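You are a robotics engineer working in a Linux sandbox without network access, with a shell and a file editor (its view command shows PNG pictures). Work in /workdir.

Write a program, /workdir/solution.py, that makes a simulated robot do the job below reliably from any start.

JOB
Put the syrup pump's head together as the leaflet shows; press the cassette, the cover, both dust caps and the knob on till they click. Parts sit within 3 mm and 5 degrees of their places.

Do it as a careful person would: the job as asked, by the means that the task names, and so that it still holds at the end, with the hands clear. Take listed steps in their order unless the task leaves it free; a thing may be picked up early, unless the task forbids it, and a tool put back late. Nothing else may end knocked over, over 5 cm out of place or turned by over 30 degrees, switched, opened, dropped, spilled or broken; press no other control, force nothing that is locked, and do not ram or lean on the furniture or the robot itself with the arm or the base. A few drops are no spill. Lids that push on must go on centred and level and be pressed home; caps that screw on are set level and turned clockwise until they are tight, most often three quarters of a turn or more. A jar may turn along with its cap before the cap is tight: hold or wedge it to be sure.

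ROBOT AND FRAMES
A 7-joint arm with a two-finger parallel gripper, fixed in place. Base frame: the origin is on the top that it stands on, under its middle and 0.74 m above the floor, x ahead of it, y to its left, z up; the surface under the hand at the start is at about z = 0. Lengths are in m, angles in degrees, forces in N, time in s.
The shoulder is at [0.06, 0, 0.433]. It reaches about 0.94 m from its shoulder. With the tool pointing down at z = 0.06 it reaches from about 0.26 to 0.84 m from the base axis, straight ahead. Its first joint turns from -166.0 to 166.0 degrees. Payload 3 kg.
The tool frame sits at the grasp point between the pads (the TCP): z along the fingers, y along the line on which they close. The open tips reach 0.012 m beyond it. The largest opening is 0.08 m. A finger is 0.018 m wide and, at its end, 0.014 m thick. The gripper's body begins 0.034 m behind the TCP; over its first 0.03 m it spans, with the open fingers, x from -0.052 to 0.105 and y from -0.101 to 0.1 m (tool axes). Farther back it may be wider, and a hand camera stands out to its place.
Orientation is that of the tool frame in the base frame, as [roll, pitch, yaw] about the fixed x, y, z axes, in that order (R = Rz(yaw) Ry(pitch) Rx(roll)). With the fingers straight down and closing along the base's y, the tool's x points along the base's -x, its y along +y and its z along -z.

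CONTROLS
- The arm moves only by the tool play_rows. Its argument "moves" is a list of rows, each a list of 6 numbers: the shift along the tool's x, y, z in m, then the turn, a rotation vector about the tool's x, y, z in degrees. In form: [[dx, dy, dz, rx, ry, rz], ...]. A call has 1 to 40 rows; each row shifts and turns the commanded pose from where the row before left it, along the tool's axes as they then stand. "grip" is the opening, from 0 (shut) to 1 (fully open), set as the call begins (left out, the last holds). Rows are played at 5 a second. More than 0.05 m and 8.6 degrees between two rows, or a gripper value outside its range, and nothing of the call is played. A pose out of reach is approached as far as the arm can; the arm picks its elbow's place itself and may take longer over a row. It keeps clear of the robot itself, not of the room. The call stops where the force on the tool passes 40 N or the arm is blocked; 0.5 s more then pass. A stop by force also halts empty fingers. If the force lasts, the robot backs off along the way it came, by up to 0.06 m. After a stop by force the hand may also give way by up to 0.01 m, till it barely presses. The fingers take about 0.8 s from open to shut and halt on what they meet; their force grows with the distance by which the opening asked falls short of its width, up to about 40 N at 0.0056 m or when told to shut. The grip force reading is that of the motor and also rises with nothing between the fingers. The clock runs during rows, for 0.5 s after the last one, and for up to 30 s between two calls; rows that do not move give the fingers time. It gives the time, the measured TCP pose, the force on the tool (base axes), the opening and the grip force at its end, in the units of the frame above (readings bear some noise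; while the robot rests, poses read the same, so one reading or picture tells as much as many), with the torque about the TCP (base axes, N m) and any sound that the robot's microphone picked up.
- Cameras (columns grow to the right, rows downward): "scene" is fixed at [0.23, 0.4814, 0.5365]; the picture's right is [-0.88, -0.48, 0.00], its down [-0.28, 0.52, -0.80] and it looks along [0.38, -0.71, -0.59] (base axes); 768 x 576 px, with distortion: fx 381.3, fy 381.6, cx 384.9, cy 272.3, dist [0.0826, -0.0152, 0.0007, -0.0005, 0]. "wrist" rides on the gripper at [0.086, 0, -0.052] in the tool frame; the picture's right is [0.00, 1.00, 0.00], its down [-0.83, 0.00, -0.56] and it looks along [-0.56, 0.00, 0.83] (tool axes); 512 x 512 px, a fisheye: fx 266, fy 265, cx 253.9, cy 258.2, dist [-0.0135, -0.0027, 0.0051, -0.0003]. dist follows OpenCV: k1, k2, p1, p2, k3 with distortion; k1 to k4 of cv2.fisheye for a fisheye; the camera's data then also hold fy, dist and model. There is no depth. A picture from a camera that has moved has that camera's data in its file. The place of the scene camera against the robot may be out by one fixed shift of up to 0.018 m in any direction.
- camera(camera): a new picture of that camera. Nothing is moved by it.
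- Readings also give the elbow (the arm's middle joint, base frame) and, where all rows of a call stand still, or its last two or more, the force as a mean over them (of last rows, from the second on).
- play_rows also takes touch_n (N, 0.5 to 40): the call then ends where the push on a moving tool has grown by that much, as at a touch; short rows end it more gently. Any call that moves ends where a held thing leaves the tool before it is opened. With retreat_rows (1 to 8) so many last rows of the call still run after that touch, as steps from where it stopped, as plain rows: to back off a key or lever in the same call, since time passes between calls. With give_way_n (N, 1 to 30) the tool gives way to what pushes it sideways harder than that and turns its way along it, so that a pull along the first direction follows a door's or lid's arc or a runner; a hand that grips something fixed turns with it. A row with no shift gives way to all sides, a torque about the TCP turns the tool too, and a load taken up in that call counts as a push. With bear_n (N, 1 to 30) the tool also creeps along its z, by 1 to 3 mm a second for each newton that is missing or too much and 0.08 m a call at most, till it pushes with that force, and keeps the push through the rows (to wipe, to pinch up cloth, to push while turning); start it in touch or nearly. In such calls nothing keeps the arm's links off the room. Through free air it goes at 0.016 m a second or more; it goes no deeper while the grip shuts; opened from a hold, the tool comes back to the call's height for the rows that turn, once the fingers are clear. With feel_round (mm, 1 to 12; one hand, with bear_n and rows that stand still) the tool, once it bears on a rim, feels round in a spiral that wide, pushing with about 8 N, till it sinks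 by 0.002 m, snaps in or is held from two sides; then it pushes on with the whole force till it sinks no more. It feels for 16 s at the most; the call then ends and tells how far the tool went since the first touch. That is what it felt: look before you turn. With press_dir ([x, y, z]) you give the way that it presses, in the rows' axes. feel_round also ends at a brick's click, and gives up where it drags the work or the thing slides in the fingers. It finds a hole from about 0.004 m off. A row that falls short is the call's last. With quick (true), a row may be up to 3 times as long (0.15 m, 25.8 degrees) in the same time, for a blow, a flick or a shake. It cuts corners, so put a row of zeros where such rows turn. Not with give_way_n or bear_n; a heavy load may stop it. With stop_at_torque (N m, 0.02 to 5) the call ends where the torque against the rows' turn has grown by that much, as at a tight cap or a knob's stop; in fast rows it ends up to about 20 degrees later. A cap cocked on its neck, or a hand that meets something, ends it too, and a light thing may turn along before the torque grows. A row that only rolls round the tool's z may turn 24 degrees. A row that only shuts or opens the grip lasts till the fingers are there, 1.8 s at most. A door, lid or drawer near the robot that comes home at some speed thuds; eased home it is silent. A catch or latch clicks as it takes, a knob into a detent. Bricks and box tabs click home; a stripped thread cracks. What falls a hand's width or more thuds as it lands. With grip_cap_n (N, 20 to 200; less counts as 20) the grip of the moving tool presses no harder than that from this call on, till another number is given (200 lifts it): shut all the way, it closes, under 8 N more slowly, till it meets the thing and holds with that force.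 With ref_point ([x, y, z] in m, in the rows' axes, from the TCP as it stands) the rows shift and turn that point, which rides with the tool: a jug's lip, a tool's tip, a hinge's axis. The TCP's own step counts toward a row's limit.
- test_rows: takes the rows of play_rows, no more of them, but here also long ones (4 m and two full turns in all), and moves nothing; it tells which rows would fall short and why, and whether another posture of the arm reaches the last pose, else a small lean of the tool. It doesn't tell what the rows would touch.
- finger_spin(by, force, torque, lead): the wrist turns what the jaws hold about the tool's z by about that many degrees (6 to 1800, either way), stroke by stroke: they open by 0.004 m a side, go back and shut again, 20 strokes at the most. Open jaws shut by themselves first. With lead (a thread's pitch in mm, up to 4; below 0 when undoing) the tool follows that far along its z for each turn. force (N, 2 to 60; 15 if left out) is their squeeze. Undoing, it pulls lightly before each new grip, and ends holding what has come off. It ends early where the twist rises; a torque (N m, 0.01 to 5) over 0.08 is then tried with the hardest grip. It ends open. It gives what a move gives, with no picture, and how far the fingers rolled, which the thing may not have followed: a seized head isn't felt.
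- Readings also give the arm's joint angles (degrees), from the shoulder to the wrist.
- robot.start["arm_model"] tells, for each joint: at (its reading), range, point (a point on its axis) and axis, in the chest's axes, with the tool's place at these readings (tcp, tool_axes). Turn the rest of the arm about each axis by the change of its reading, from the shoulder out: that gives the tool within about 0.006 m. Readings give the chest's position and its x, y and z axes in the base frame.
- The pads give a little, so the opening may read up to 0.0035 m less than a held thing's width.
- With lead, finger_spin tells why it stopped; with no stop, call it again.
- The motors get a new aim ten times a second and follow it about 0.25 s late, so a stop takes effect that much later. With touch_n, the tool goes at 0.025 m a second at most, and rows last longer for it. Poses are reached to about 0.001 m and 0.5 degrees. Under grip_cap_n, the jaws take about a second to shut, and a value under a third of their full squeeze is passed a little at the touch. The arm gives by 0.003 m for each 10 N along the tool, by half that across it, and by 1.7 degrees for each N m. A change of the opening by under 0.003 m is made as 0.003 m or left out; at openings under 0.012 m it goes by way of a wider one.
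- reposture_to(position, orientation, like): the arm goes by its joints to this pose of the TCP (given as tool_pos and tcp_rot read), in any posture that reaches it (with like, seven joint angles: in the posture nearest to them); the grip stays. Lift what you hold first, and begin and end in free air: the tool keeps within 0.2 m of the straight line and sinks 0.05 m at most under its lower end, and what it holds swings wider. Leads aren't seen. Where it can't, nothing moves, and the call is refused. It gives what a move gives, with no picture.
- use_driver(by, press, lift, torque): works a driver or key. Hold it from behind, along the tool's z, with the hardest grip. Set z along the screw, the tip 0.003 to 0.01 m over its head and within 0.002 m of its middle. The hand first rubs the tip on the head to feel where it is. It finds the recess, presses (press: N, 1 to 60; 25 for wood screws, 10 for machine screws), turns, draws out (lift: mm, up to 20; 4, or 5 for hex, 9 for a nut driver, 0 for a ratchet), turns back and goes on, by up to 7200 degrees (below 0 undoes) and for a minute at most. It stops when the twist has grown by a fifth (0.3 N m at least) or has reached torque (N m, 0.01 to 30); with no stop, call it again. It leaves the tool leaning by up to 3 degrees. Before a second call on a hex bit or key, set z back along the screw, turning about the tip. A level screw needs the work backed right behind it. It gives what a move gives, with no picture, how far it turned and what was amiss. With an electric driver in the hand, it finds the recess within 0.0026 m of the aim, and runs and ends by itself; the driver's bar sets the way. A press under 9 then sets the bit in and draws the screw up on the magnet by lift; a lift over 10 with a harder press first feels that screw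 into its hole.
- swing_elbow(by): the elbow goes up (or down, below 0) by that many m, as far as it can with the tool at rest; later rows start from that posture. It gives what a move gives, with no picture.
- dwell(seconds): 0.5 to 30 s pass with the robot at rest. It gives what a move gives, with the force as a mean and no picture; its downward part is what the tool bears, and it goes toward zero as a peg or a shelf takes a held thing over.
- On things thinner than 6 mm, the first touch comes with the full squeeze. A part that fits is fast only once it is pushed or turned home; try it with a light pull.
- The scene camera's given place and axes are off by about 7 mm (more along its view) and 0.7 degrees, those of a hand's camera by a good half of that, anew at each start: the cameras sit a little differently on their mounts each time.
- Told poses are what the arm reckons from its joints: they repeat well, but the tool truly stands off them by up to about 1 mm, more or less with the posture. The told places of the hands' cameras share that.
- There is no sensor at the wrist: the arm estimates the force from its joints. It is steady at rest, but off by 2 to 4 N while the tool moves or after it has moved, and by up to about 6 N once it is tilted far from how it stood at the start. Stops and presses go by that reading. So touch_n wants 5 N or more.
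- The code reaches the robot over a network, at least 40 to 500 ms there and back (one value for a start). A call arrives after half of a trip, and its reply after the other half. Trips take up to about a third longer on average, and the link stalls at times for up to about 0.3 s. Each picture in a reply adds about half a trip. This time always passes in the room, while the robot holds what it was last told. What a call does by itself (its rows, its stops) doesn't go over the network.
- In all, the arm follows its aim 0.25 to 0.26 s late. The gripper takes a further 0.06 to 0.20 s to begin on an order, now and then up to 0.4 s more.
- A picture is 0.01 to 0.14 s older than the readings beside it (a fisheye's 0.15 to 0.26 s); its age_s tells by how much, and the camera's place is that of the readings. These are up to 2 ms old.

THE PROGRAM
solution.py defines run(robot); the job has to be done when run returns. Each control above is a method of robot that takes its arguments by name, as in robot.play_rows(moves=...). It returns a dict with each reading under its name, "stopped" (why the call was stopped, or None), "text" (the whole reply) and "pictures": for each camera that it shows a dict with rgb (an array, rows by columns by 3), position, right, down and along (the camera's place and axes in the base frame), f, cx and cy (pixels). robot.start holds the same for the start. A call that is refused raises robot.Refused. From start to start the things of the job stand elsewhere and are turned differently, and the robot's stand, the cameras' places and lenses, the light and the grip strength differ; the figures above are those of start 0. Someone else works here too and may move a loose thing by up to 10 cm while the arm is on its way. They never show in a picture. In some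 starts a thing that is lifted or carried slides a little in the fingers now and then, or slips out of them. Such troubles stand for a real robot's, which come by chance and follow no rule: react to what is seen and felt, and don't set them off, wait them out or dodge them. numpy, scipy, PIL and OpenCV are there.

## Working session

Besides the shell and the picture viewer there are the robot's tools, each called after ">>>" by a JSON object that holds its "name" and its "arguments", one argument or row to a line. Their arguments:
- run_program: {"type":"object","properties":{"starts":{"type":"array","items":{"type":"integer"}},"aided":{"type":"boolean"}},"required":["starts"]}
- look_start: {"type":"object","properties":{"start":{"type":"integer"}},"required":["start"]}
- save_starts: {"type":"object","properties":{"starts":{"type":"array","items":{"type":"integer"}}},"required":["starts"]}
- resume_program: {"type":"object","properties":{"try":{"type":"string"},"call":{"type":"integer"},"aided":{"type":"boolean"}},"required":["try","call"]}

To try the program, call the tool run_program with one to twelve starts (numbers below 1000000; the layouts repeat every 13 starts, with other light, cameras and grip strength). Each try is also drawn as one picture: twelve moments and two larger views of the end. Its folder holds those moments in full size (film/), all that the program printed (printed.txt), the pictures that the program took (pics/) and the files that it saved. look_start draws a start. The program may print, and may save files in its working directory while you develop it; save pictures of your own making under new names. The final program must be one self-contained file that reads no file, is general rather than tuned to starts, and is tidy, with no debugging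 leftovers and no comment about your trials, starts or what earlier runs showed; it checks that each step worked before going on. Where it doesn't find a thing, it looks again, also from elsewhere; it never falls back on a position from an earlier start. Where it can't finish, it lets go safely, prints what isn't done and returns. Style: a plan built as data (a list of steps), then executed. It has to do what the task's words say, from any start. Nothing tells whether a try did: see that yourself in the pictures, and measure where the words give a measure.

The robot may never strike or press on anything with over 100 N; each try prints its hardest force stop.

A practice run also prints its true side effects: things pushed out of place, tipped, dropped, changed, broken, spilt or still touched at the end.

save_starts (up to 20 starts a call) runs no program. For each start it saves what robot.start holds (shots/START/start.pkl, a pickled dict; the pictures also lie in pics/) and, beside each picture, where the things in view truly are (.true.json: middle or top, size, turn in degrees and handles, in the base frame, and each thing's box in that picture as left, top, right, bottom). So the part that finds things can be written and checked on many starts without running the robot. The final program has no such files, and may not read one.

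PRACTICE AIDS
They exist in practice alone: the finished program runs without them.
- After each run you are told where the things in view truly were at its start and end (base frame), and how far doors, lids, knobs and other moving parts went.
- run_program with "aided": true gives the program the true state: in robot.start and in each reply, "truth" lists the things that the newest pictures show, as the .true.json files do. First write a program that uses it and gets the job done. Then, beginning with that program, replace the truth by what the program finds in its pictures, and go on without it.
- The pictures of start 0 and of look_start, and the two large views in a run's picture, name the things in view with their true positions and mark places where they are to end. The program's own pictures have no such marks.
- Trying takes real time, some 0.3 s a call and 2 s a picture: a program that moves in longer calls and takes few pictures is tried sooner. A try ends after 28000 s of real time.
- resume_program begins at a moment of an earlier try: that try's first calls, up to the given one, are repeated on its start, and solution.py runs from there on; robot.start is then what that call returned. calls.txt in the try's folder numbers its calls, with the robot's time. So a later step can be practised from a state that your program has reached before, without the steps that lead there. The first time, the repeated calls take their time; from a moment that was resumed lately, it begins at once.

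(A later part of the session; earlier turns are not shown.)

View /workdir/m1.png

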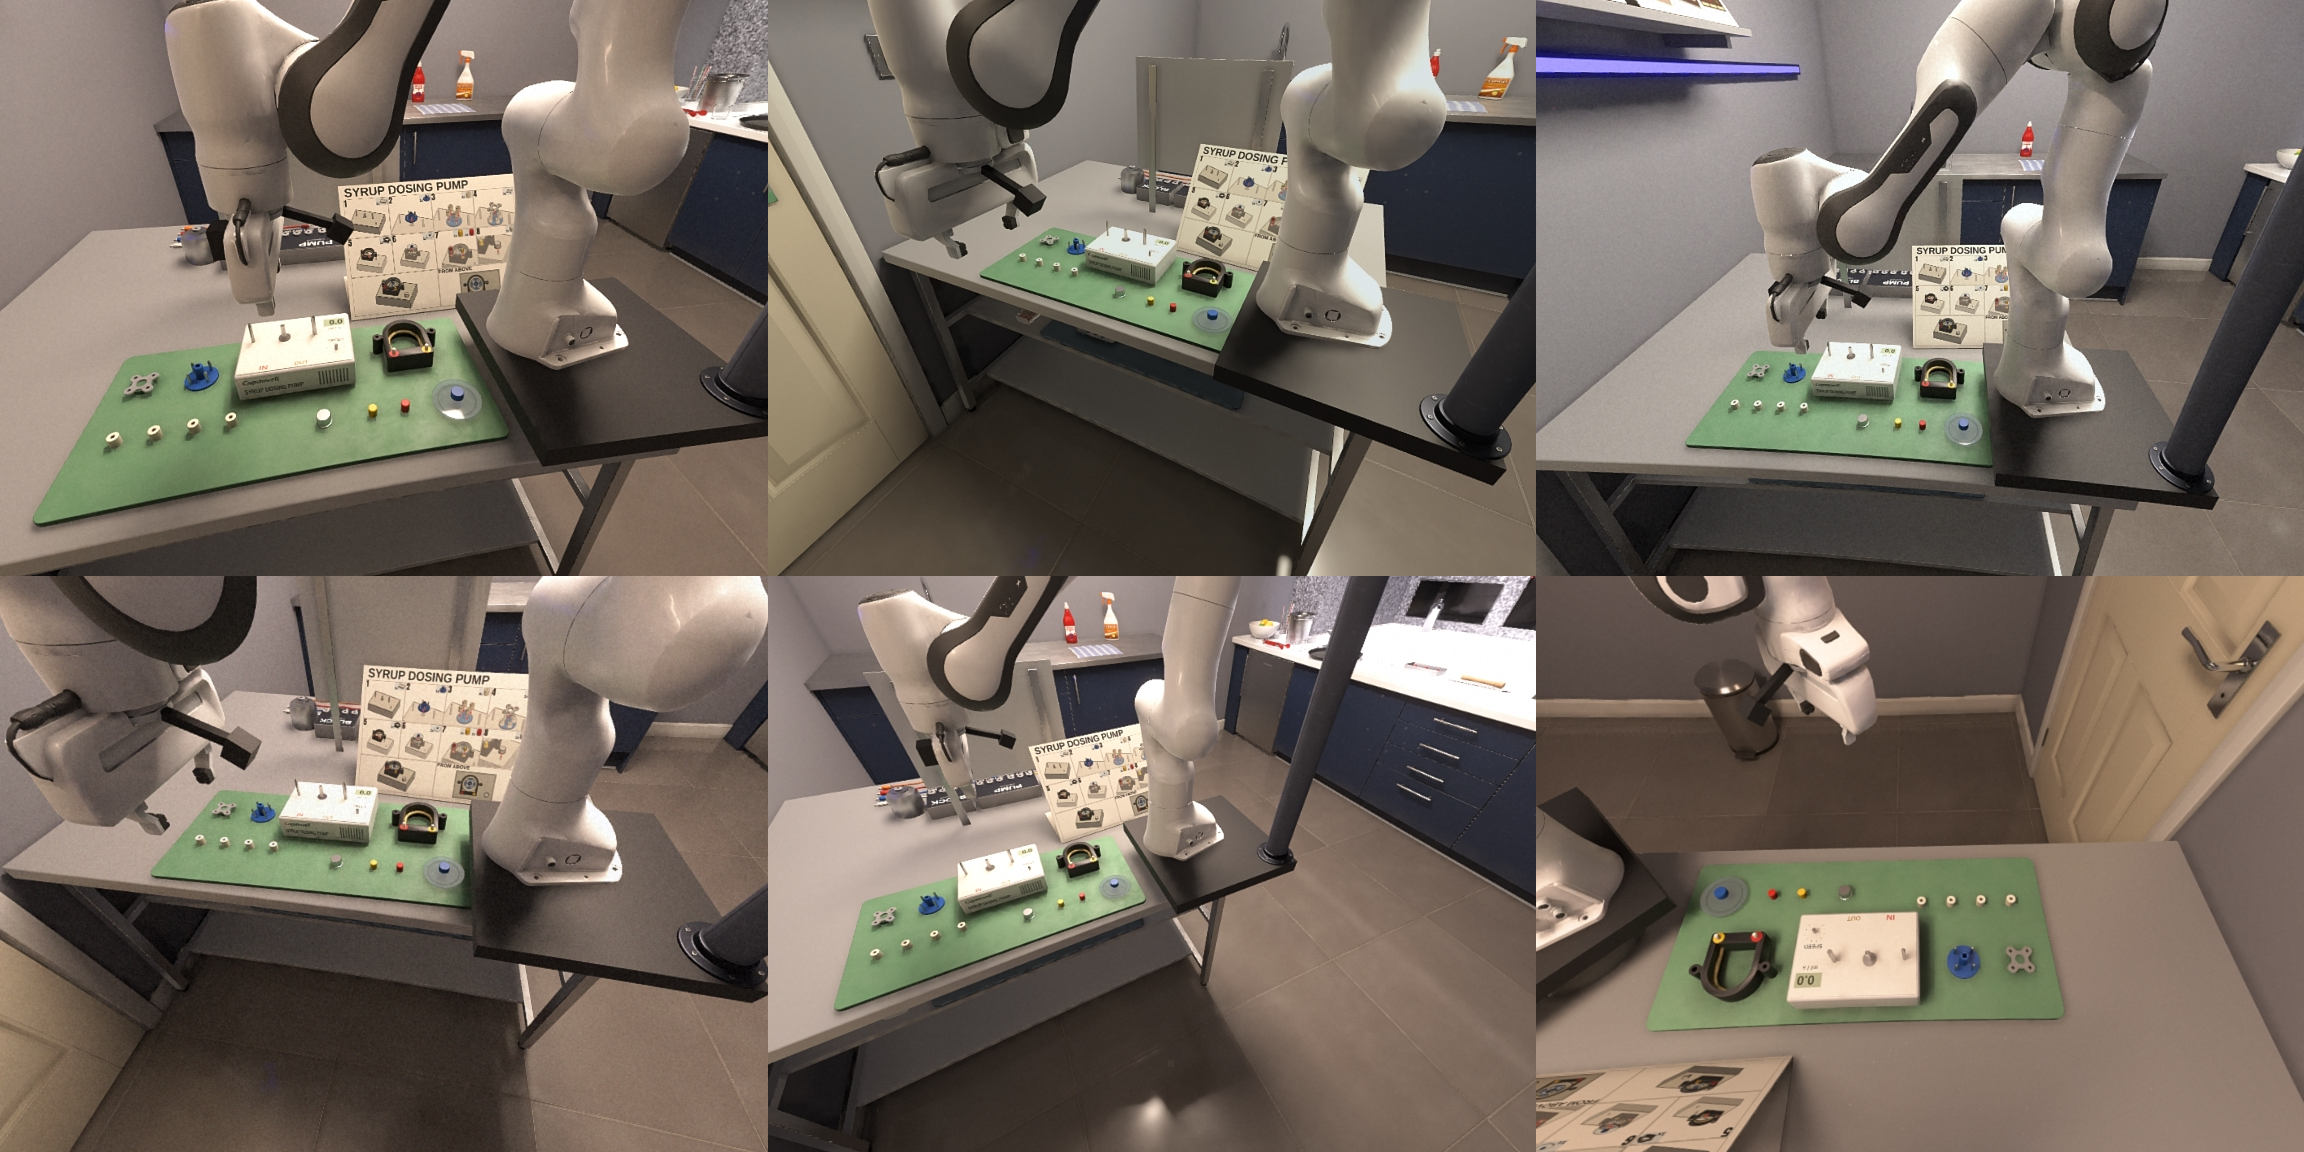

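View /workdir/m2.png

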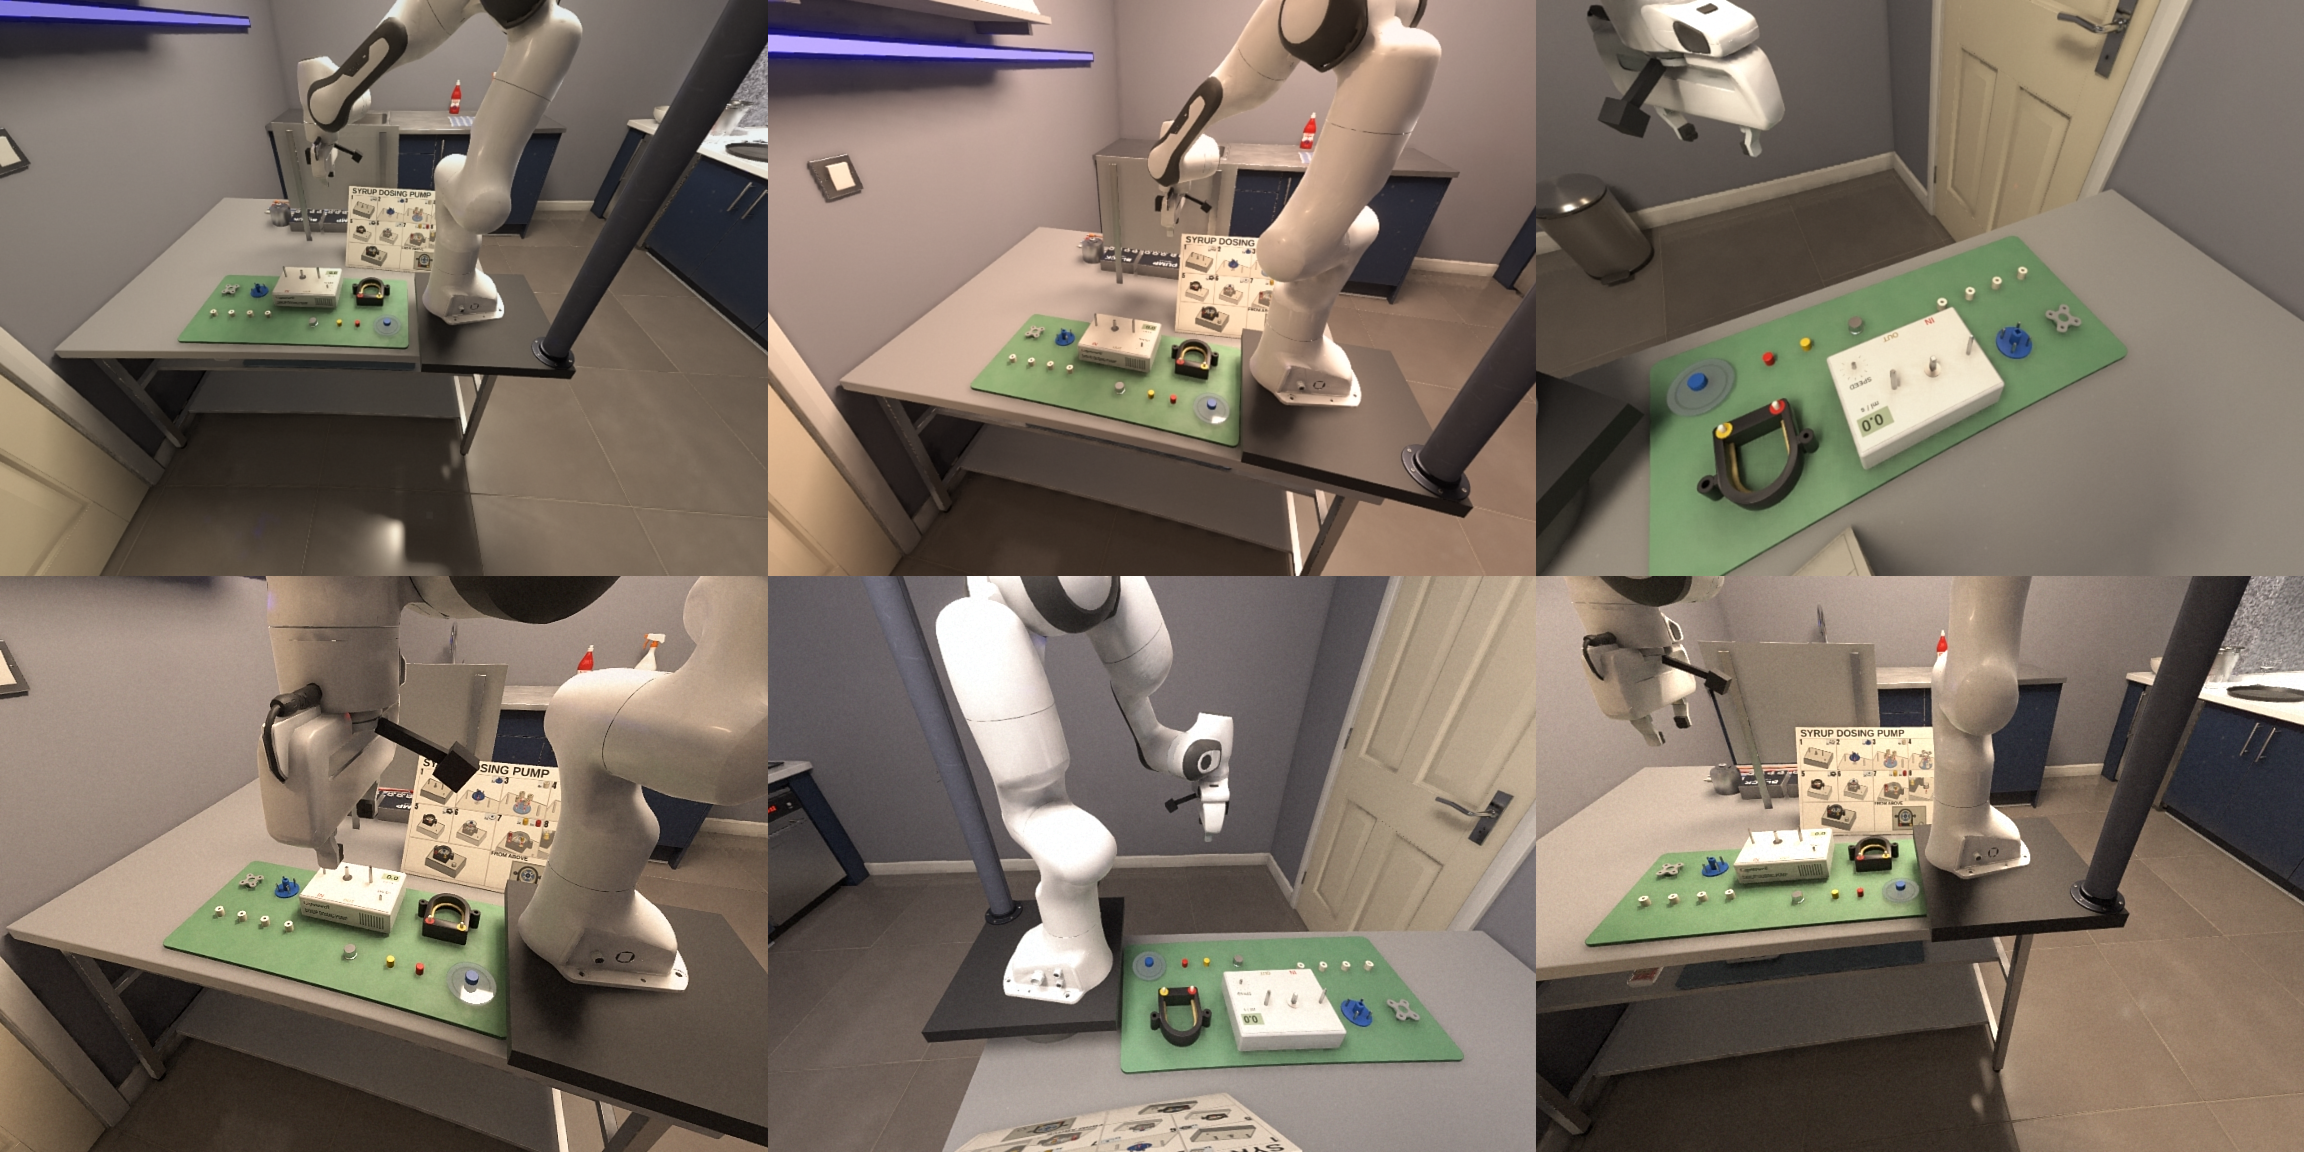

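```bash
mkdir -p /workdir/dev; cd /workdir; cat > dev/base.py <<'E'
import numpy as np, cv2, pickle, time
from scipy.spatial.transform import Rotation as Rot

CAM_T=np.array([0.086,0,-0.052])
def down(yaw):
    """tool pointing down; yaw 0 = tool x along base -x"""
    return Rot.from_euler('z',yaw,degrees=True).as_matrix()@np.diag([-1.,1,-1])
def pose(r):
    return np.array(r['tool_pos'],float),Rot.from_euler('xyz',r['tcp_rot'],degrees=True).as_matrix()
class Arm:
    def __init__(s,robot):
        s.r=robot; s.last=robot.start; s.n=0; s.log=[]
    def rows(s,p1,R1,step=0.04,turn=8.0,p0=None,R0=None):
        if p0 is None: p0,R0=pose(s.last)
        rv=Rot.from_matrix(R0.T@R1).as_rotvec()
        n=int(max(1,np.ceil(np.linalg.norm(p1-p0)/step),np.ceil(np.degrees(np.linalg.norm(rv))/turn)))
        out=[];R=R0
        for i in range(n):
            out.append(list(R.T@(p1-p0)/n)+list(np.degrees(rv/n)))
            R=R@Rot.from_rotvec(rv/n).as_matrix()
        return [[float(v) for v in r] for r in out]
    def play(s,rows,**k):
        s.last=s.r.play_rows(moves=rows,**k); return s.last
    def go(s,p1,R1=None,step=0.04,turn=8.0,**k):
        p1=np.array(p1,float)
        if R1 is None: R1=pose(s.last)[1]
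        rows=s.rows(p1,R1,step,turn)
        for i in range(0,len(rows),40):
            s.play(rows[i:i+40],**k)
        p,R=pose(s.last)
        print('go',np.round(p1,4),'err mm',np.round((p-p1)*1000,1),'deg',np.round(np.degrees(Rot.from_matrix(R@R1.T).as_rotvec()),2),'F',s.last['force'],s.last['stopped'],'J',s.last['joint angles'],'t',s.last['clock'])
        return s.last
    def snap(s,name,cam='wrist'):
        r=s.r.camera(camera=cam)
        pic=r['pictures'][cam]
        d=dict(pic=pic,reply={k:v for k,v in s.last.items() if k!='pictures'},truth=r.get('truth'),raw={k:v for k,v in r.items() if k!='pictures'})
        pickle.dump(d,open(f'v{s.n:03d}_{name}.pkl','wb')); s.n+=1
        return pic
E
cat > dev/e1.py <<'E'
def run(robot):
    a=Arm(robot)
    print(robot.start.keys())
    p,R=pose(robot.start)
    a.go([0.35,-0.1,0.36],down(0))
    print(a.last['text']); print(a.last.keys(), list(a.last.get('pictures',{})))
    Rl=Rot.from_euler('x',-25,degrees=True).as_matrix()@down(-90)
    a.go([0.33,-0.15,0.30],down(-90))
    for x,y,z in [(0.33,-0.17,0.2),(0.36,-0.215,0.185),(0.28,-0.215,0.185),(0.2,-0.215,0.185),(0.14,-0.22,0.185),(0.14,-0.2,0.13),(0.2,-0.195,0.125),(0.28,-0.19,0.125),(0.35,-0.19,0.135)]:
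        a.go([x,y,z],Rl)
        a.play([[0]*6]*2)
        a.snap('leaf')
    r=robot.camera(camera='wrist'); print(r['text']); print(r.keys())
    a.go([0.35,-0.1,0.3],down(-90))
    a.go([0.35,-0.1,0.3],down(0))
    for x,y,z in [(0.3,-0.068,0.2),(0.3,-0.068,0.1),(0.3,0.068,0.08),(0.36,0.068,0.05),(0.44,0.068,0.05),(0.44,-0.07,0.15),(0.5,-0.07,0.15),(0.55,-0.07,0.15),(0.66,-0.07,0.15),(0.66,-0.07,0.07),(0.76,-0.07,0.06),(0.7,0.035,0.06)]:
        a.go([x,y,z],down(0))
        a.play([[0]*6]*2)
        a.snap('part')
E
cat dev/base.py dev/e1.py > solution.py
```

```text
(no output)
```

>>> {"name": "run_program", "arguments": {
  "starts": [0],
  "aided": true
}}

```text
start 0: the program ran to its end; ended at 66 s after 68 calls; force stops 0; side effects: none; picture: runs/003_start0/film.png
truly, at the start (base frame, m): pump drive middle [0.457, -0.07, 0.063], turned 179.0 degrees; pump rotor middle [0.632, -0.074, 0.027], turned 179.0 degrees; pump roller middle [0.729, 0.034, 0.019], turned 89.0 degrees; pump roller middle [0.675, 0.035, 0.019], turned 89.0 degrees; pump roller middle [0.62, 0.036, 0.019], turned 89.0 degrees; pump roller middle [0.565, 0.037, 0.019], turned 89.0 degrees; star plate middle [0.727, -0.076, 0.021], turned 179.0 degrees; tube cassette middle [0.252, -0.068, 0.035], turned 179.0 degrees; clear pump cover middle [0.195, 0.071, 0.023], turned 89.0 degrees; red dust cap middle [0.285, 0.069, 0.019], turned 89.0 degrees; yellow dust cap middle [0.34, 0.067, 0.019], turned 89.0 degrees; speed knob middle [0.42, 0.066, 0.019], turned 89.0 degrees; dosing pump leaflet middle [0.228, -0.306, 0.133], turned -178.0 degrees; lime syrup canister middle [0.205, -0.545, 0.043], turned 0.0 degrees; three line pump unit middle [0.43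, -0.545, 0.03], turned 0.0 degrees; cola syrup canister middle [0.13, -0.545, 0.043], turned 0.0 degrees
truly, at the end (base frame, m): pump drive middle [0.457, -0.118, 0.063], turned -173.0 degrees; pump rotor middle [0.632, -0.074, 0.027], turned 179.0 degrees; pump roller middle [0.729, 0.033, 0.019], turned 89.0 degrees; pump roller middle [0.675, 0.035, 0.019], turned 89.0 degrees; pump roller middle [0.62, 0.036, 0.019], turned 89.0 degrees; pump roller middle [0.565, 0.037, 0.019], turned 89.0 degrees; star plate middle [0.727, -0.077, 0.021], turned 179.0 degrees; tube cassette middle [0.252, -0.068, 0.035], turned 179.0 degrees; clear pump cover middle [0.195, 0.071, 0.023], turned 89.0 degrees; red dust cap middle [0.285, 0.068, 0.019], turned 89.0 degrees; yellow dust cap middle [0.34, 0.067, 0.019], turned 89.0 degrees; speed knob middle [0.42, 0.065, 0.019], turned 89.0 degrees; green parts board middle [0.458, -0.011, 0.01], turned 179.0 degrees
 -20.4, 16.0] t 21.4
go [ 0.28  -0.19   0.125] err mm [-11.2 -20.3  50.8] deg [ 0.1   0.91 -0.82] F [1.2, -0.3, -0.4] None J [-164.4, -15.4, 152.3, 173.9, 58.5, -20.8, 22.4] t 23.7
go [ 0.35  -0.19   0.135] err mm [-0.5  0.1  0.2] deg [-0.    0.18  0.12] F [0.2, 0.4, 0.5] None J [-153.8, -29.2, 148.9, 163.2, 48.6, -13.9, 40.7] t 26.3
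taken
dict_keys(['stopped', 'text', 'taken', 'truth', 'pictures'])
go [ 0.35 -0.1   0.3 ] err mm [0.3 0.7 0.6] deg [ 0.1  0.1 -0.1] F [0.7, 1.3, -0.3] None J [-67.1, -48.5, 57.1, 167.1, 49.1, 56.4, 36.0] t 30.1
go [ 0.35 -0.1   0.3 ] err mm [ 0.1 -1.1 -0.1] deg [-0.   0.2 -0. ] F [-0.5, -0.2, 0.3] None J [-53.2, -37.9, 41.4, 168.9, 33.7, 46.9, -43.0] t 33.2
go [ 0.3   -0.068  0.2  ] err mm [ 8.3 -5.9 14.1] deg [ 0.1 -0.2 -0.1] F [0.1, 0.3, 0.4] None J [-73.0, -81.3, 90.9, 173.9, 90.2, 81.2, -66.7] t 35.4
go [ 0.3   -0.068  0.1  ] err mm [ 0.4  0.3 -0.1] deg [ 0.1  0.5 -0.1] F [-0.6, 0.6, 0.1] None J [-81.6, -78.0, 119.3, 167.9, 116.0, 72.5, -70.2] t 38.1
go [0.3   0.068 0.08 ] err mm [-1.3  0.3 -0.1] deg [-0.3 -0.2  0.3] F [-0.4, 0.2, 0.0] None J [-60.8, -66.0, 123.7, 164.8, 116.6, 57.9, -46.1] t 41.0
go [0.36  0.068 0.05 ] err mm [ 1.1  0.3 -0.3] deg [-0.2 -0.1 -0.1] F [-0.5, 0.0, 1.3] None J [-73.2, -74.5, 124.5, 153.4, 114.7, 60.9, -48.1] t 43.5
go [0.44  0.068 0.05 ] err mm [ 0.3 -0.3  0.6] deg [-0.3  0.  -0.1] F [0.3, 0.4, 0.2] None J [-83.1, -80.6, 119.5, 142.1, 108.0, 64.5, -46.7] t 46.0
go [ 0.44 -0.07  0.15] err mm [ 0.   0.1 -0.2] deg [-0.  -0.2 -0.1] F [-0.1, 0.9, -1.0] None J [-95.2, -80.6, 103.6, 149.4, 97.1, 75.0, -64.4] t 49.0
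go [ 0.5  -0.07  0.15] err mm [ 0.4  0.2 -0.6] deg [-0.2  0.4 -0.1] F [-0.6, -0.7, 0.0] None J [-102.3, -82.5, 102.8, 138.7, 94.2, 76.0, -60.6] t 51.5
go [ 0.55 -0.07  0.15] err mm [-0.3 -0.4  0.5] deg [0.4 0.2 0.4] F [-0.7, -0.5, 0.1] None J [-108.7, -81.9, 102.7, 129.9, 91.9, 75.5, -58.4] t 54.0
go [ 0.66 -0.07  0.15] err mm [ 0.8 -0.7 -0.2] deg [-0.1  0.1 -0.1] F [-0.6, -0.3, 0.5] None J [-122.8, -81.9, 104.3, 107.7, 86.2, 74.1, -48.9] t 56.7
go [ 0.66 -0.07  0.07] err mm [-0.1 -0.6 -0.1] deg [ 0.1  0.1 -0.1] F [-0.1, -0.2, 1.1] None J [-127.0, -84.0, 113.4, 103.6, 89.4, 66.0, -49.2] t 59.3
go [ 0.76 -0.07  0.06] err mm [-0.1 -0.1  0.1] deg [-0.2  0.1 -0.1] F [-1.3, -0.9, -0.5] None J [-142.2, -88.1, 114.5, 77.1, 81.9, 66.5, -37.0] t 62.1
go [0.7   0.035 0.06 ] err mm [-0.2  0.3  0.4] deg [ 0.   0.2 -0.2] F [-0.4, -0.1, 0.0] None J [-124.4, -82.7, 117.0, 94.5, 84.0, 62.9, -35.5] t 65.0
```

```bash
cd /workdir/runs/003_start0; cat printed.txt | head -60; ls . pics film; cat calls.txt | head -20
```

```text
dict_keys(['stopped', 'text', 'clock', 'tool_pos', 'tcp_rot', 'force', 'ft_torque', 'opening', 'gripper_force', 'joint angles', 'elbow', 'chest position', 'chest axes', 'truth', 'pictures', 'arm_model'])
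go [ 0.35 -0.1   0.36] err mm [-0.2  0.6 -0.5] deg [-0.3 -0.   0. ] F [-0.1, -0.1, 0.4] None J [-33.6, -41.3, 16.2, 166.1, 12.7, 54.6, -28.7] t 1.8
clock: 1.8
tool_pos: [0.3498, -0.0994, 0.3595]
tcp_rot: [-179.7, 0.0, -180.0]
force: [-0.1, -0.1, 0.4]
ft_torque: [-0.04, -0.14, 0.0]
opening: 0.08
gripper_force: 0.1
joint angles: [-33.6, -41.3, 16.2, 166.1, 12.7, 54.6, -28.7]
elbow: [-0.0508, 0.102, 0.723]
joints allow a turn about the tool's z of: [190.0, -240.0]
chest position: [-0.0002, -0.0001, 0.4329]
chest axes: [[1.0, 0.0, 0.0], [0.0, 1.0, 0.0], [0.0, 0.0, 1.0]]
dict_keys(['stopped', 'text', 'clock', 'tool_pos', 'tcp_rot', 'force', 'ft_torque', 'opening', 'gripper_force', 'joint angles', 'elbow', "joints allow a turn about the tool's z of", 'chest position', 'chest axes', 'truth', 'pictures']) []
go [ 0.33 -0.15  0.3 ] err mm [0.5 0.  0.1] deg [ 0.4 -0.2 -0. ] F [-0.5, 1.1, 0.7] None J [-55.1, -34.2, 31.6, 169.3, 25.9, 43.7, 42.4] t 4.9
go [ 0.33 -0.17  0.2 ] err mm [-0.4 -0.7 -0.4] deg [-0.2   0.18  0.02] F [0.5, -0.6, 0.3] None J [-103.0, -26.4, 101.7, 173.6, 38.4, 1.0, 51.6] t 6.6
go [ 0.36  -0.215  0.185] err mm [ 0.3 -0.4 -0.4] deg [-0.    0.27  0.17] F [0.6, -0.2, 0.1] None J [-129.6, -26.5, 117.3, 165.7, 30.8, -2.8, 50.1] t 9.1
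go [ 0.28  -0.215  0.185] err mm [-0.1  0.5  0.4] deg [ 0.2  -0.36 -0.33] F [1.0, 0.6, -0.1] None J [-149.8, -14.8, 137.3, 173.9, 55.9, -17.4, 24.1] t 12.0
go [ 0.2   -0.215  0.185] err mm [70.2  0.7  1.1] deg [-0.1   0.18 -0.28] F [0.6, -0.1, -0.5] None J [-163.4, -12.8, 150.9, 173.6, 62.7, -20.8, 16.6] t 14.5
go [ 0.14  -0.22   0.185] err mm [126.6   5.    2. ] deg [-0.1   0.18 -0.38] F [0.8, 1.0, -1.1] None J [-163.6, -12.4, 150.5, 174.1, 62.3, -21.0, 16.7] t 16.8
go [ 0.14 -0.2   0.13] err mm [125.3 -14.7  55.7] deg [ 0.3   0.45 -0.31] F [0.3, 0.3, -0.2] None J [-163.5, -12.4, 150.3, 174.1, 62.4, -20.5, 16.2] t 19.1
go [ 0.2   -0.195  0.125] err mm [ 64.  -19.3  60.4] deg [ 0.2   0.72 -0.74] F [0.0, 0.0, 0.9] None J [-162.9, -12.8, 150.1, 174.0, 63.4, -20.4, 16.0] t 21.4
go [ 0.28  -0.19   0.125] err mm [-11.2 -20.3  50.8] deg [ 0.1   0.91 -0.82] F [1.2, -0.3, -0.4] None J [-164.4, -15.4, 152.3, 173.9, 58.5, -20.8, 22.4] t 23.7
go [ 0.35  -0.19   0.135] err mm [-0.5  0.1  0.2] deg [-0.    0.18  0.12] F [0.2, 0.4, 0.5] None J [-153.8, -29.2, 148.9, 163.2, 48.6, -13.9, 40.7] t 26.3
taken
dict_keys(['stopped', 'text', 'taken', 'truth', 'pictures'])
go [ 0.35 -0.1   0.3 ] err mm [0.3 0.7 0.6] deg [ 0.1  0.1 -0.1] F [0.7, 1.3, -0.3] None J [-67.1, -48.5, 57.1, 167.1, 49.1, 56.4, 36.0] t 30.1
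go [ 0.35 -0.1   0.3 ] err mm [ 0.1 -1.1 -0.1] deg [-0.   0.2 -0. ] F [-0.5, -0.2, 0.3] None J [-53.2, -37.9, 41.4, 168.9, 33.7, 46.9, -43.0] t 33.2
go [ 0.3   -0.068  0.2  ] err mm [ 8.3 -5.9 14.1] deg [ 0.1 -0.2 -0.1] F [0.1, 0.3, 0.4] None J [-73.0, -81.3, 90.9, 173.9, 90.2, 81.2, -66.7] t 35.4
go [ 0.3   -0.068  0.1  ] err mm [ 0.4  0.3 -0.1] deg [ 0.1  0.5 -0.1] F [-0.6, 0.6, 0.1] None J [-81.6, -78.0, 119.3, 167.9, 116.0, 72.5, -70.2] t 38.1
go [0.3   0.068 0.08 ] err mm [-1.3  0.3 -0.1] deg [-0.3 -0.2  0.3] F [-0.4, 0.2, 0.0] None J [-60.8, -66.0, 123.7, 164.8, 116.6, 57.9, -46.1] t 41.0
go [0.36  0.068 0.05 ] err mm [ 1.1  0.3 -0.3] deg [-0.2 -0.1 -0.1] F [-0.5, 0.0, 1.3] None J [-73.2, -74.5, 124.5, 153.4, 114.7, 60.9, -48.1] t 43.5
go [0.44  0.068 0.05 ] err mm [ 0.3 -0.3  0.6] deg [-0.3  0.  -0.1] F [0.3, 0.4, 0.2] None J [-83.1, -80.6, 119.5, 142.1, 108.0, 64.5, -46.7] t 46.0
go [ 0.44 -0.07  0.15] err mm [ 0.   0.1 -0.2] deg [-0.  -0.2 -0.1] F [-0.1, 0.9, -1.0] None J [-95.2, -80.6, 103.6, 149.4, 97.1, 75.0, -64.4] t 49.0
go [ 0.5  -0.07  0.15] err mm [ 0.4  0.2 -0.6] deg [-0.2  0.4 -0.1] F [-0.6, -0.7, 0.0] None J [-102.3, -82.5, 102.8, 138.7, 94.2, 76.0, -60.6] t 51.5
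go [ 0.55 -0.07  0.15] err mm [-0.3 -0.4  0.5] deg [0.4 0.2 0.4] F [-0.7, -0.5, 0.1] None J [-108.7, -81.9, 102.7, 129.9, 91.9, 75.5, -58.4] t 54.0
go [ 0.66 -0.07  0.15] err mm [ 0.8 -0.7 -0.2] deg [-0.1  0.1 -0.1] F [-0.6, -0.3, 0.5] None J [-122.8, -81.9, 104.3, 107.7, 86.2, 74.1, -48.9] t 56.7
go [ 0.66 -0.07  0.07] err mm [-0.1 -0.6 -0.1] deg [ 0.1  0.1 -0.1] F [-0.1, -0.2, 1.1] None J [-127.0, -84.0, 113.4, 103.6, 89.4, 66.0, -49.2] t 59.3
go [ 0.76 -0.07  0.06] err mm [-0.1 -0.1  0.1] deg [-0.2  0.1 -0.1] F [-1.3, -0.9, -0.5] None J [-142.2, -88.1, 114.5, 77.1, 81.9, 66.5, -37.0] t 62.1
go [0.7   0.035 0.06 ] err mm [-0.2  0.3  0.4] deg [ 0.   0.2 -0.2] F [-0.4, -0.1, 0.0] None J [-124.4, -82.7, 117.0, 94.5, 84.0, 62.9, -35.5] t 65.0
.:
calls.txt
film
film.png
pics
printed.txt
solution.py
v000_leaf.pkl
v001_leaf.pkl
v002_leaf.pkl
v003_leaf.pkl
v004_leaf.pkl
v005_leaf.pkl
v006_leaf.pkl
v007_leaf.pkl
v008_leaf.pkl
v009_part.pkl
v010_part.pkl
v011_part.pkl
v012_part.pkl
v013_part.pkl
v014_part.pkl
v015_part.pkl
v016_part.pkl
v017_part.pkl
v018_part.pkl
v019_part.pkl
v020_part.pkl

film:
00_0s.png
01_7s.png
02_12s.png
03_18s.png
04_24s.png
05_30s.png
06_41s.png
07_47s.png
08_53s.png
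09_58s.png
10_63s.png
11_66s.png

pics:
000_scene.json
000_scene.png
000_wrist.json
000_wrist.png
006_wrist.json
006_wrist.png
009_wrist.json
009_wrist.png
013_wrist.json
013_wrist.png
016_wrist.json
016_wrist.png
020_wrist.json
020_wrist.png
023_wrist.json
023_wrist.png
026_wrist.json
026_wrist.png
030_wrist.json
030_wrist.png
033_wrist.json
033_wrist.png
034_wrist.json
034_wrist.png
041_wrist.json
041_wrist.png
044_wrist.json
044_wrist.png
048_wrist.json
048_wrist.png
051_wrist.json
051_wrist.png
055_wrist.json
055_wrist.png
058_wrist.json
058_wrist.png
062_wrist.json
062_wrist.png
065_wrist.json
065_wrist.png
069_wrist.json
069_wrist.png
072_wrist.json
072_wrist.png
076_wrist.json
076_wrist.png
079_wrist.json
079_wrist.png
1 1.8 s play_rows
2 4.9 s play_rows
3 6.6 s play_rows
4 7.7 s play_rows
5 7.9 s camera
6 9.1 s play_rows
7 10.2 s play_rows
8 10.4 s camera
9 12.0 s play_rows
10 13.1 s play_rows
11 13.3 s camera
12 14.5 s play_rows
13 15.6 s play_rows
14 15.8 s camera
15 16.8 s play_rows
16 17.9 s play_rows
17 18.1 s camera
18 19.1 s play_rows
19 20.2 s play_rows
20 20.4 s camera
```

View /workdir/runs/003_start0/film.png

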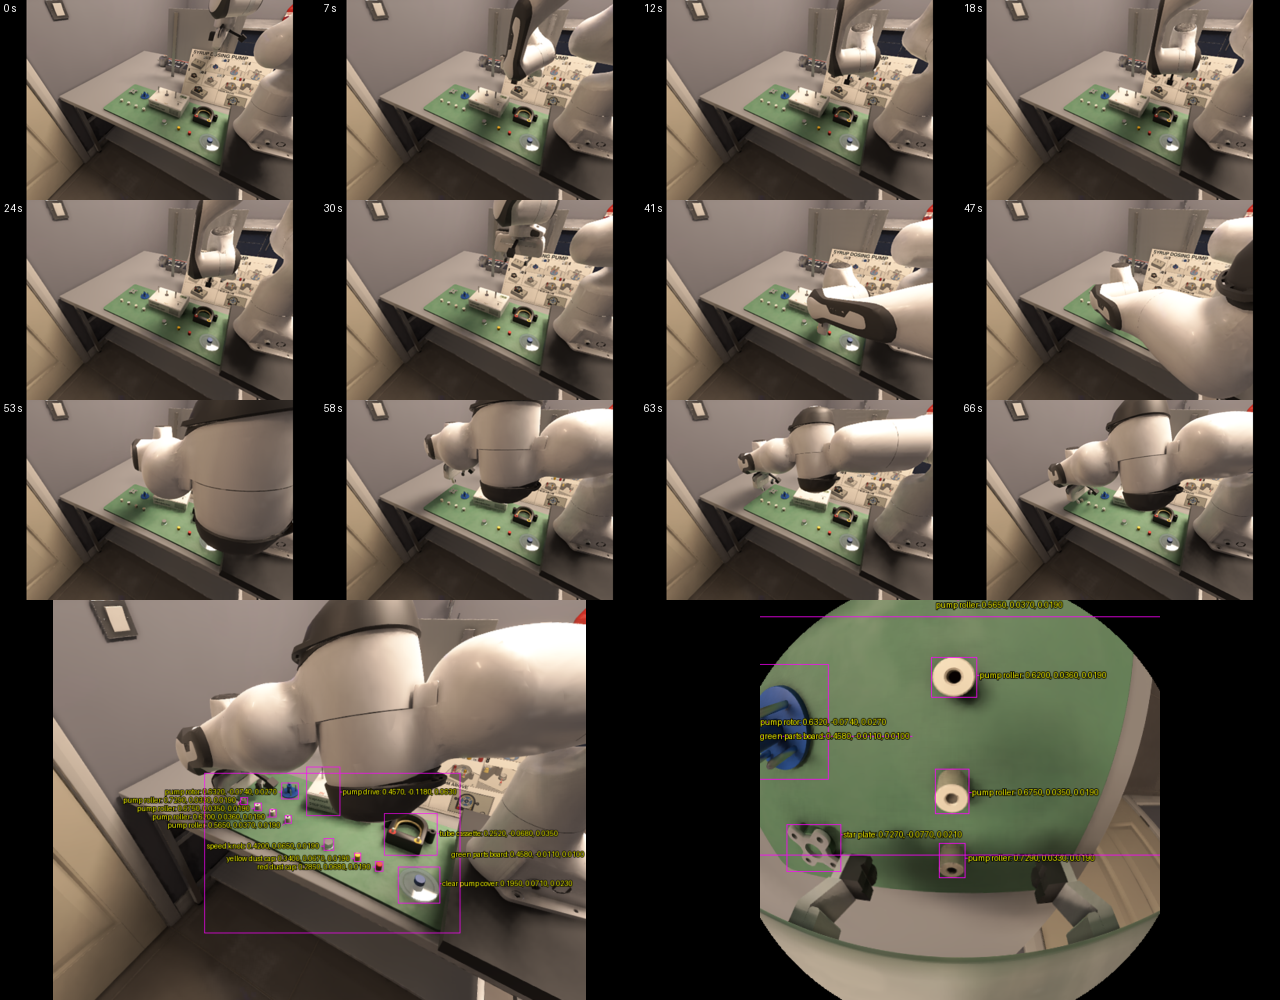

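```bash
cd /workdir; cat > dev/cam.py <<'E'
import numpy as np, cv2, pickle, glob
def project(pic,P):
    P=np.asarray(P,float); d=P-np.asarray(pic['position'])
    x=d@np.asarray(pic['right']); y=d@np.asarray(pic['down']); z=d@np.asarray(pic['along'])
    k=pic['dist']
    if pic['model']=='fisheye':
        r=np.hypot(x,y); t=np.arctan2(r,z); t2=t*t
        td=t*(1+t2*(k[0]+t2*(k[1]+t2*(k[2]+t2*k[3]))))
        s=td/np.maximum(r,1e-12); u,v=x*s,y*s
    else:
        a,b=x/z,y/z; r2=a*a+b*b; g=1+r2*(k[0]+r2*(k[1]+r2*k[4]))
        u=a*g+2*k[2]*a*b+k[3]*(r2+2*a*a); v=b*g+k[2]*(r2+2*b*b)+2*k[3]*a*b
    return np.stack([pic['cx']+pic['f']*u,pic['cy']+pic['fy']*v],-1)
def plane(pic,o,ex,ey,w,h,res):
    gx,gy=np.meshgrid((np.arange(w)-w/2)*res,(np.arange(h)-h/2)*res)
    P=np.asarray(o)+gx[...,None]*np.asarray(ex)+gy[...,None]*np.asarray(ey)
    m=project(pic,P).astype(np.float32)
    return cv2.remap(pic['rgb'],m[...,0],m[...,1],cv2.INTER_CUBIC)
def load(run):
    return [pickle.load(open(f,'rb')) for f in sorted(glob.glob(run+'/v*.pkl'))]
E
python3 -c "
import sys; sys.path.insert(0,'dev')
from cam import *
V=load('runs/003_start0')
for i,v in enumerate(V):
    print(i,[ (t['centre'],t['yaw']) for t in v['truth'] if t['name']=='pump drive'] if isinstance(v['truth'],list) else v['truth'])
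print(V[9]['truth'][:3])
ims=[v['pic']['rgb'] for v in V[:9]]
m=np.vstack([np.hstack([cv2.resize(i[::-1,::-1],None,fx=1.5,fy=1.5,interpolation=cv2.INTER_CUBIC) for i in ims[k:k+2]]) for k in (0,2)])
cv2.imwrite('m1.png',m[...,::-1])
ims=[v['pic']['rgb'] for v in V[9:]]
m=np.vstack([np.hstack(ims[k:k+4]) for k in (0,4,8)])
cv2.imwrite('m2.png',m[...,::-1])
"
```

```text
0 [([0.457, -0.07, 0.063], 179.0)]
1 [([0.457, -0.07, 0.063], 179.0)]
2 [([0.457, -0.07, 0.063], 179.0)]
3 [([0.457, -0.07, 0.063], 179.0)]
4 [([0.457, -0.07, 0.063], 179.0)]
5 [([0.457, -0.07, 0.063], 179.0)]
6 [([0.457, -0.07, 0.063], 179.0)]
7 [([0.457, -0.07, 0.063], 179.0)]
8 [([0.457, -0.07, 0.063], 179.0)]
9 [([0.457, -0.07, 0.063], 179.0)]
10 [([0.457, -0.07, 0.063], 179.0)]
11 [([0.457, -0.07, 0.063], 179.0)]
12 [([0.457, -0.07, 0.063], 179.0)]
13 [([0.457, -0.07, 0.063], 179.0)]
14 [([0.457, -0.118, 0.063], -173.0)]
15 [([0.457, -0.118, 0.063], -173.0)]
16 [([0.457, -0.118, 0.063], -173.0)]
17 [([0.457, -0.118, 0.063], -173.0)]
18 [([0.457, -0.118, 0.063], -173.0)]
19 [([0.457, -0.118, 0.063], -173.0)]
20 [([0.457, -0.118, 0.063], -173.0)]
[{'name': 'pump drive', 'centre': [0.457, -0.07, 0.063], 'size': [0.2, 0.14, 0.106], 'yaw': 179.0, 'tilt': 0, 'foot_top_z': [0.01, 0.116]}, {'name': 'pump rotor', 'centre': [0.632, -0.074, 0.027], 'size': [0.056, 0.056, 0.034], 'yaw': 179.0, 'tilt': 0, 'foot_top_z': [0.01, 0.044]}, {'name': 'pump roller', 'centre': [0.729, 0.034, 0.019], 'size': [0.016, 0.015, 0.018], 'yaw': 89.0, 'tilt': 0, 'foot_top_z': [0.01, 0.028]}]
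```

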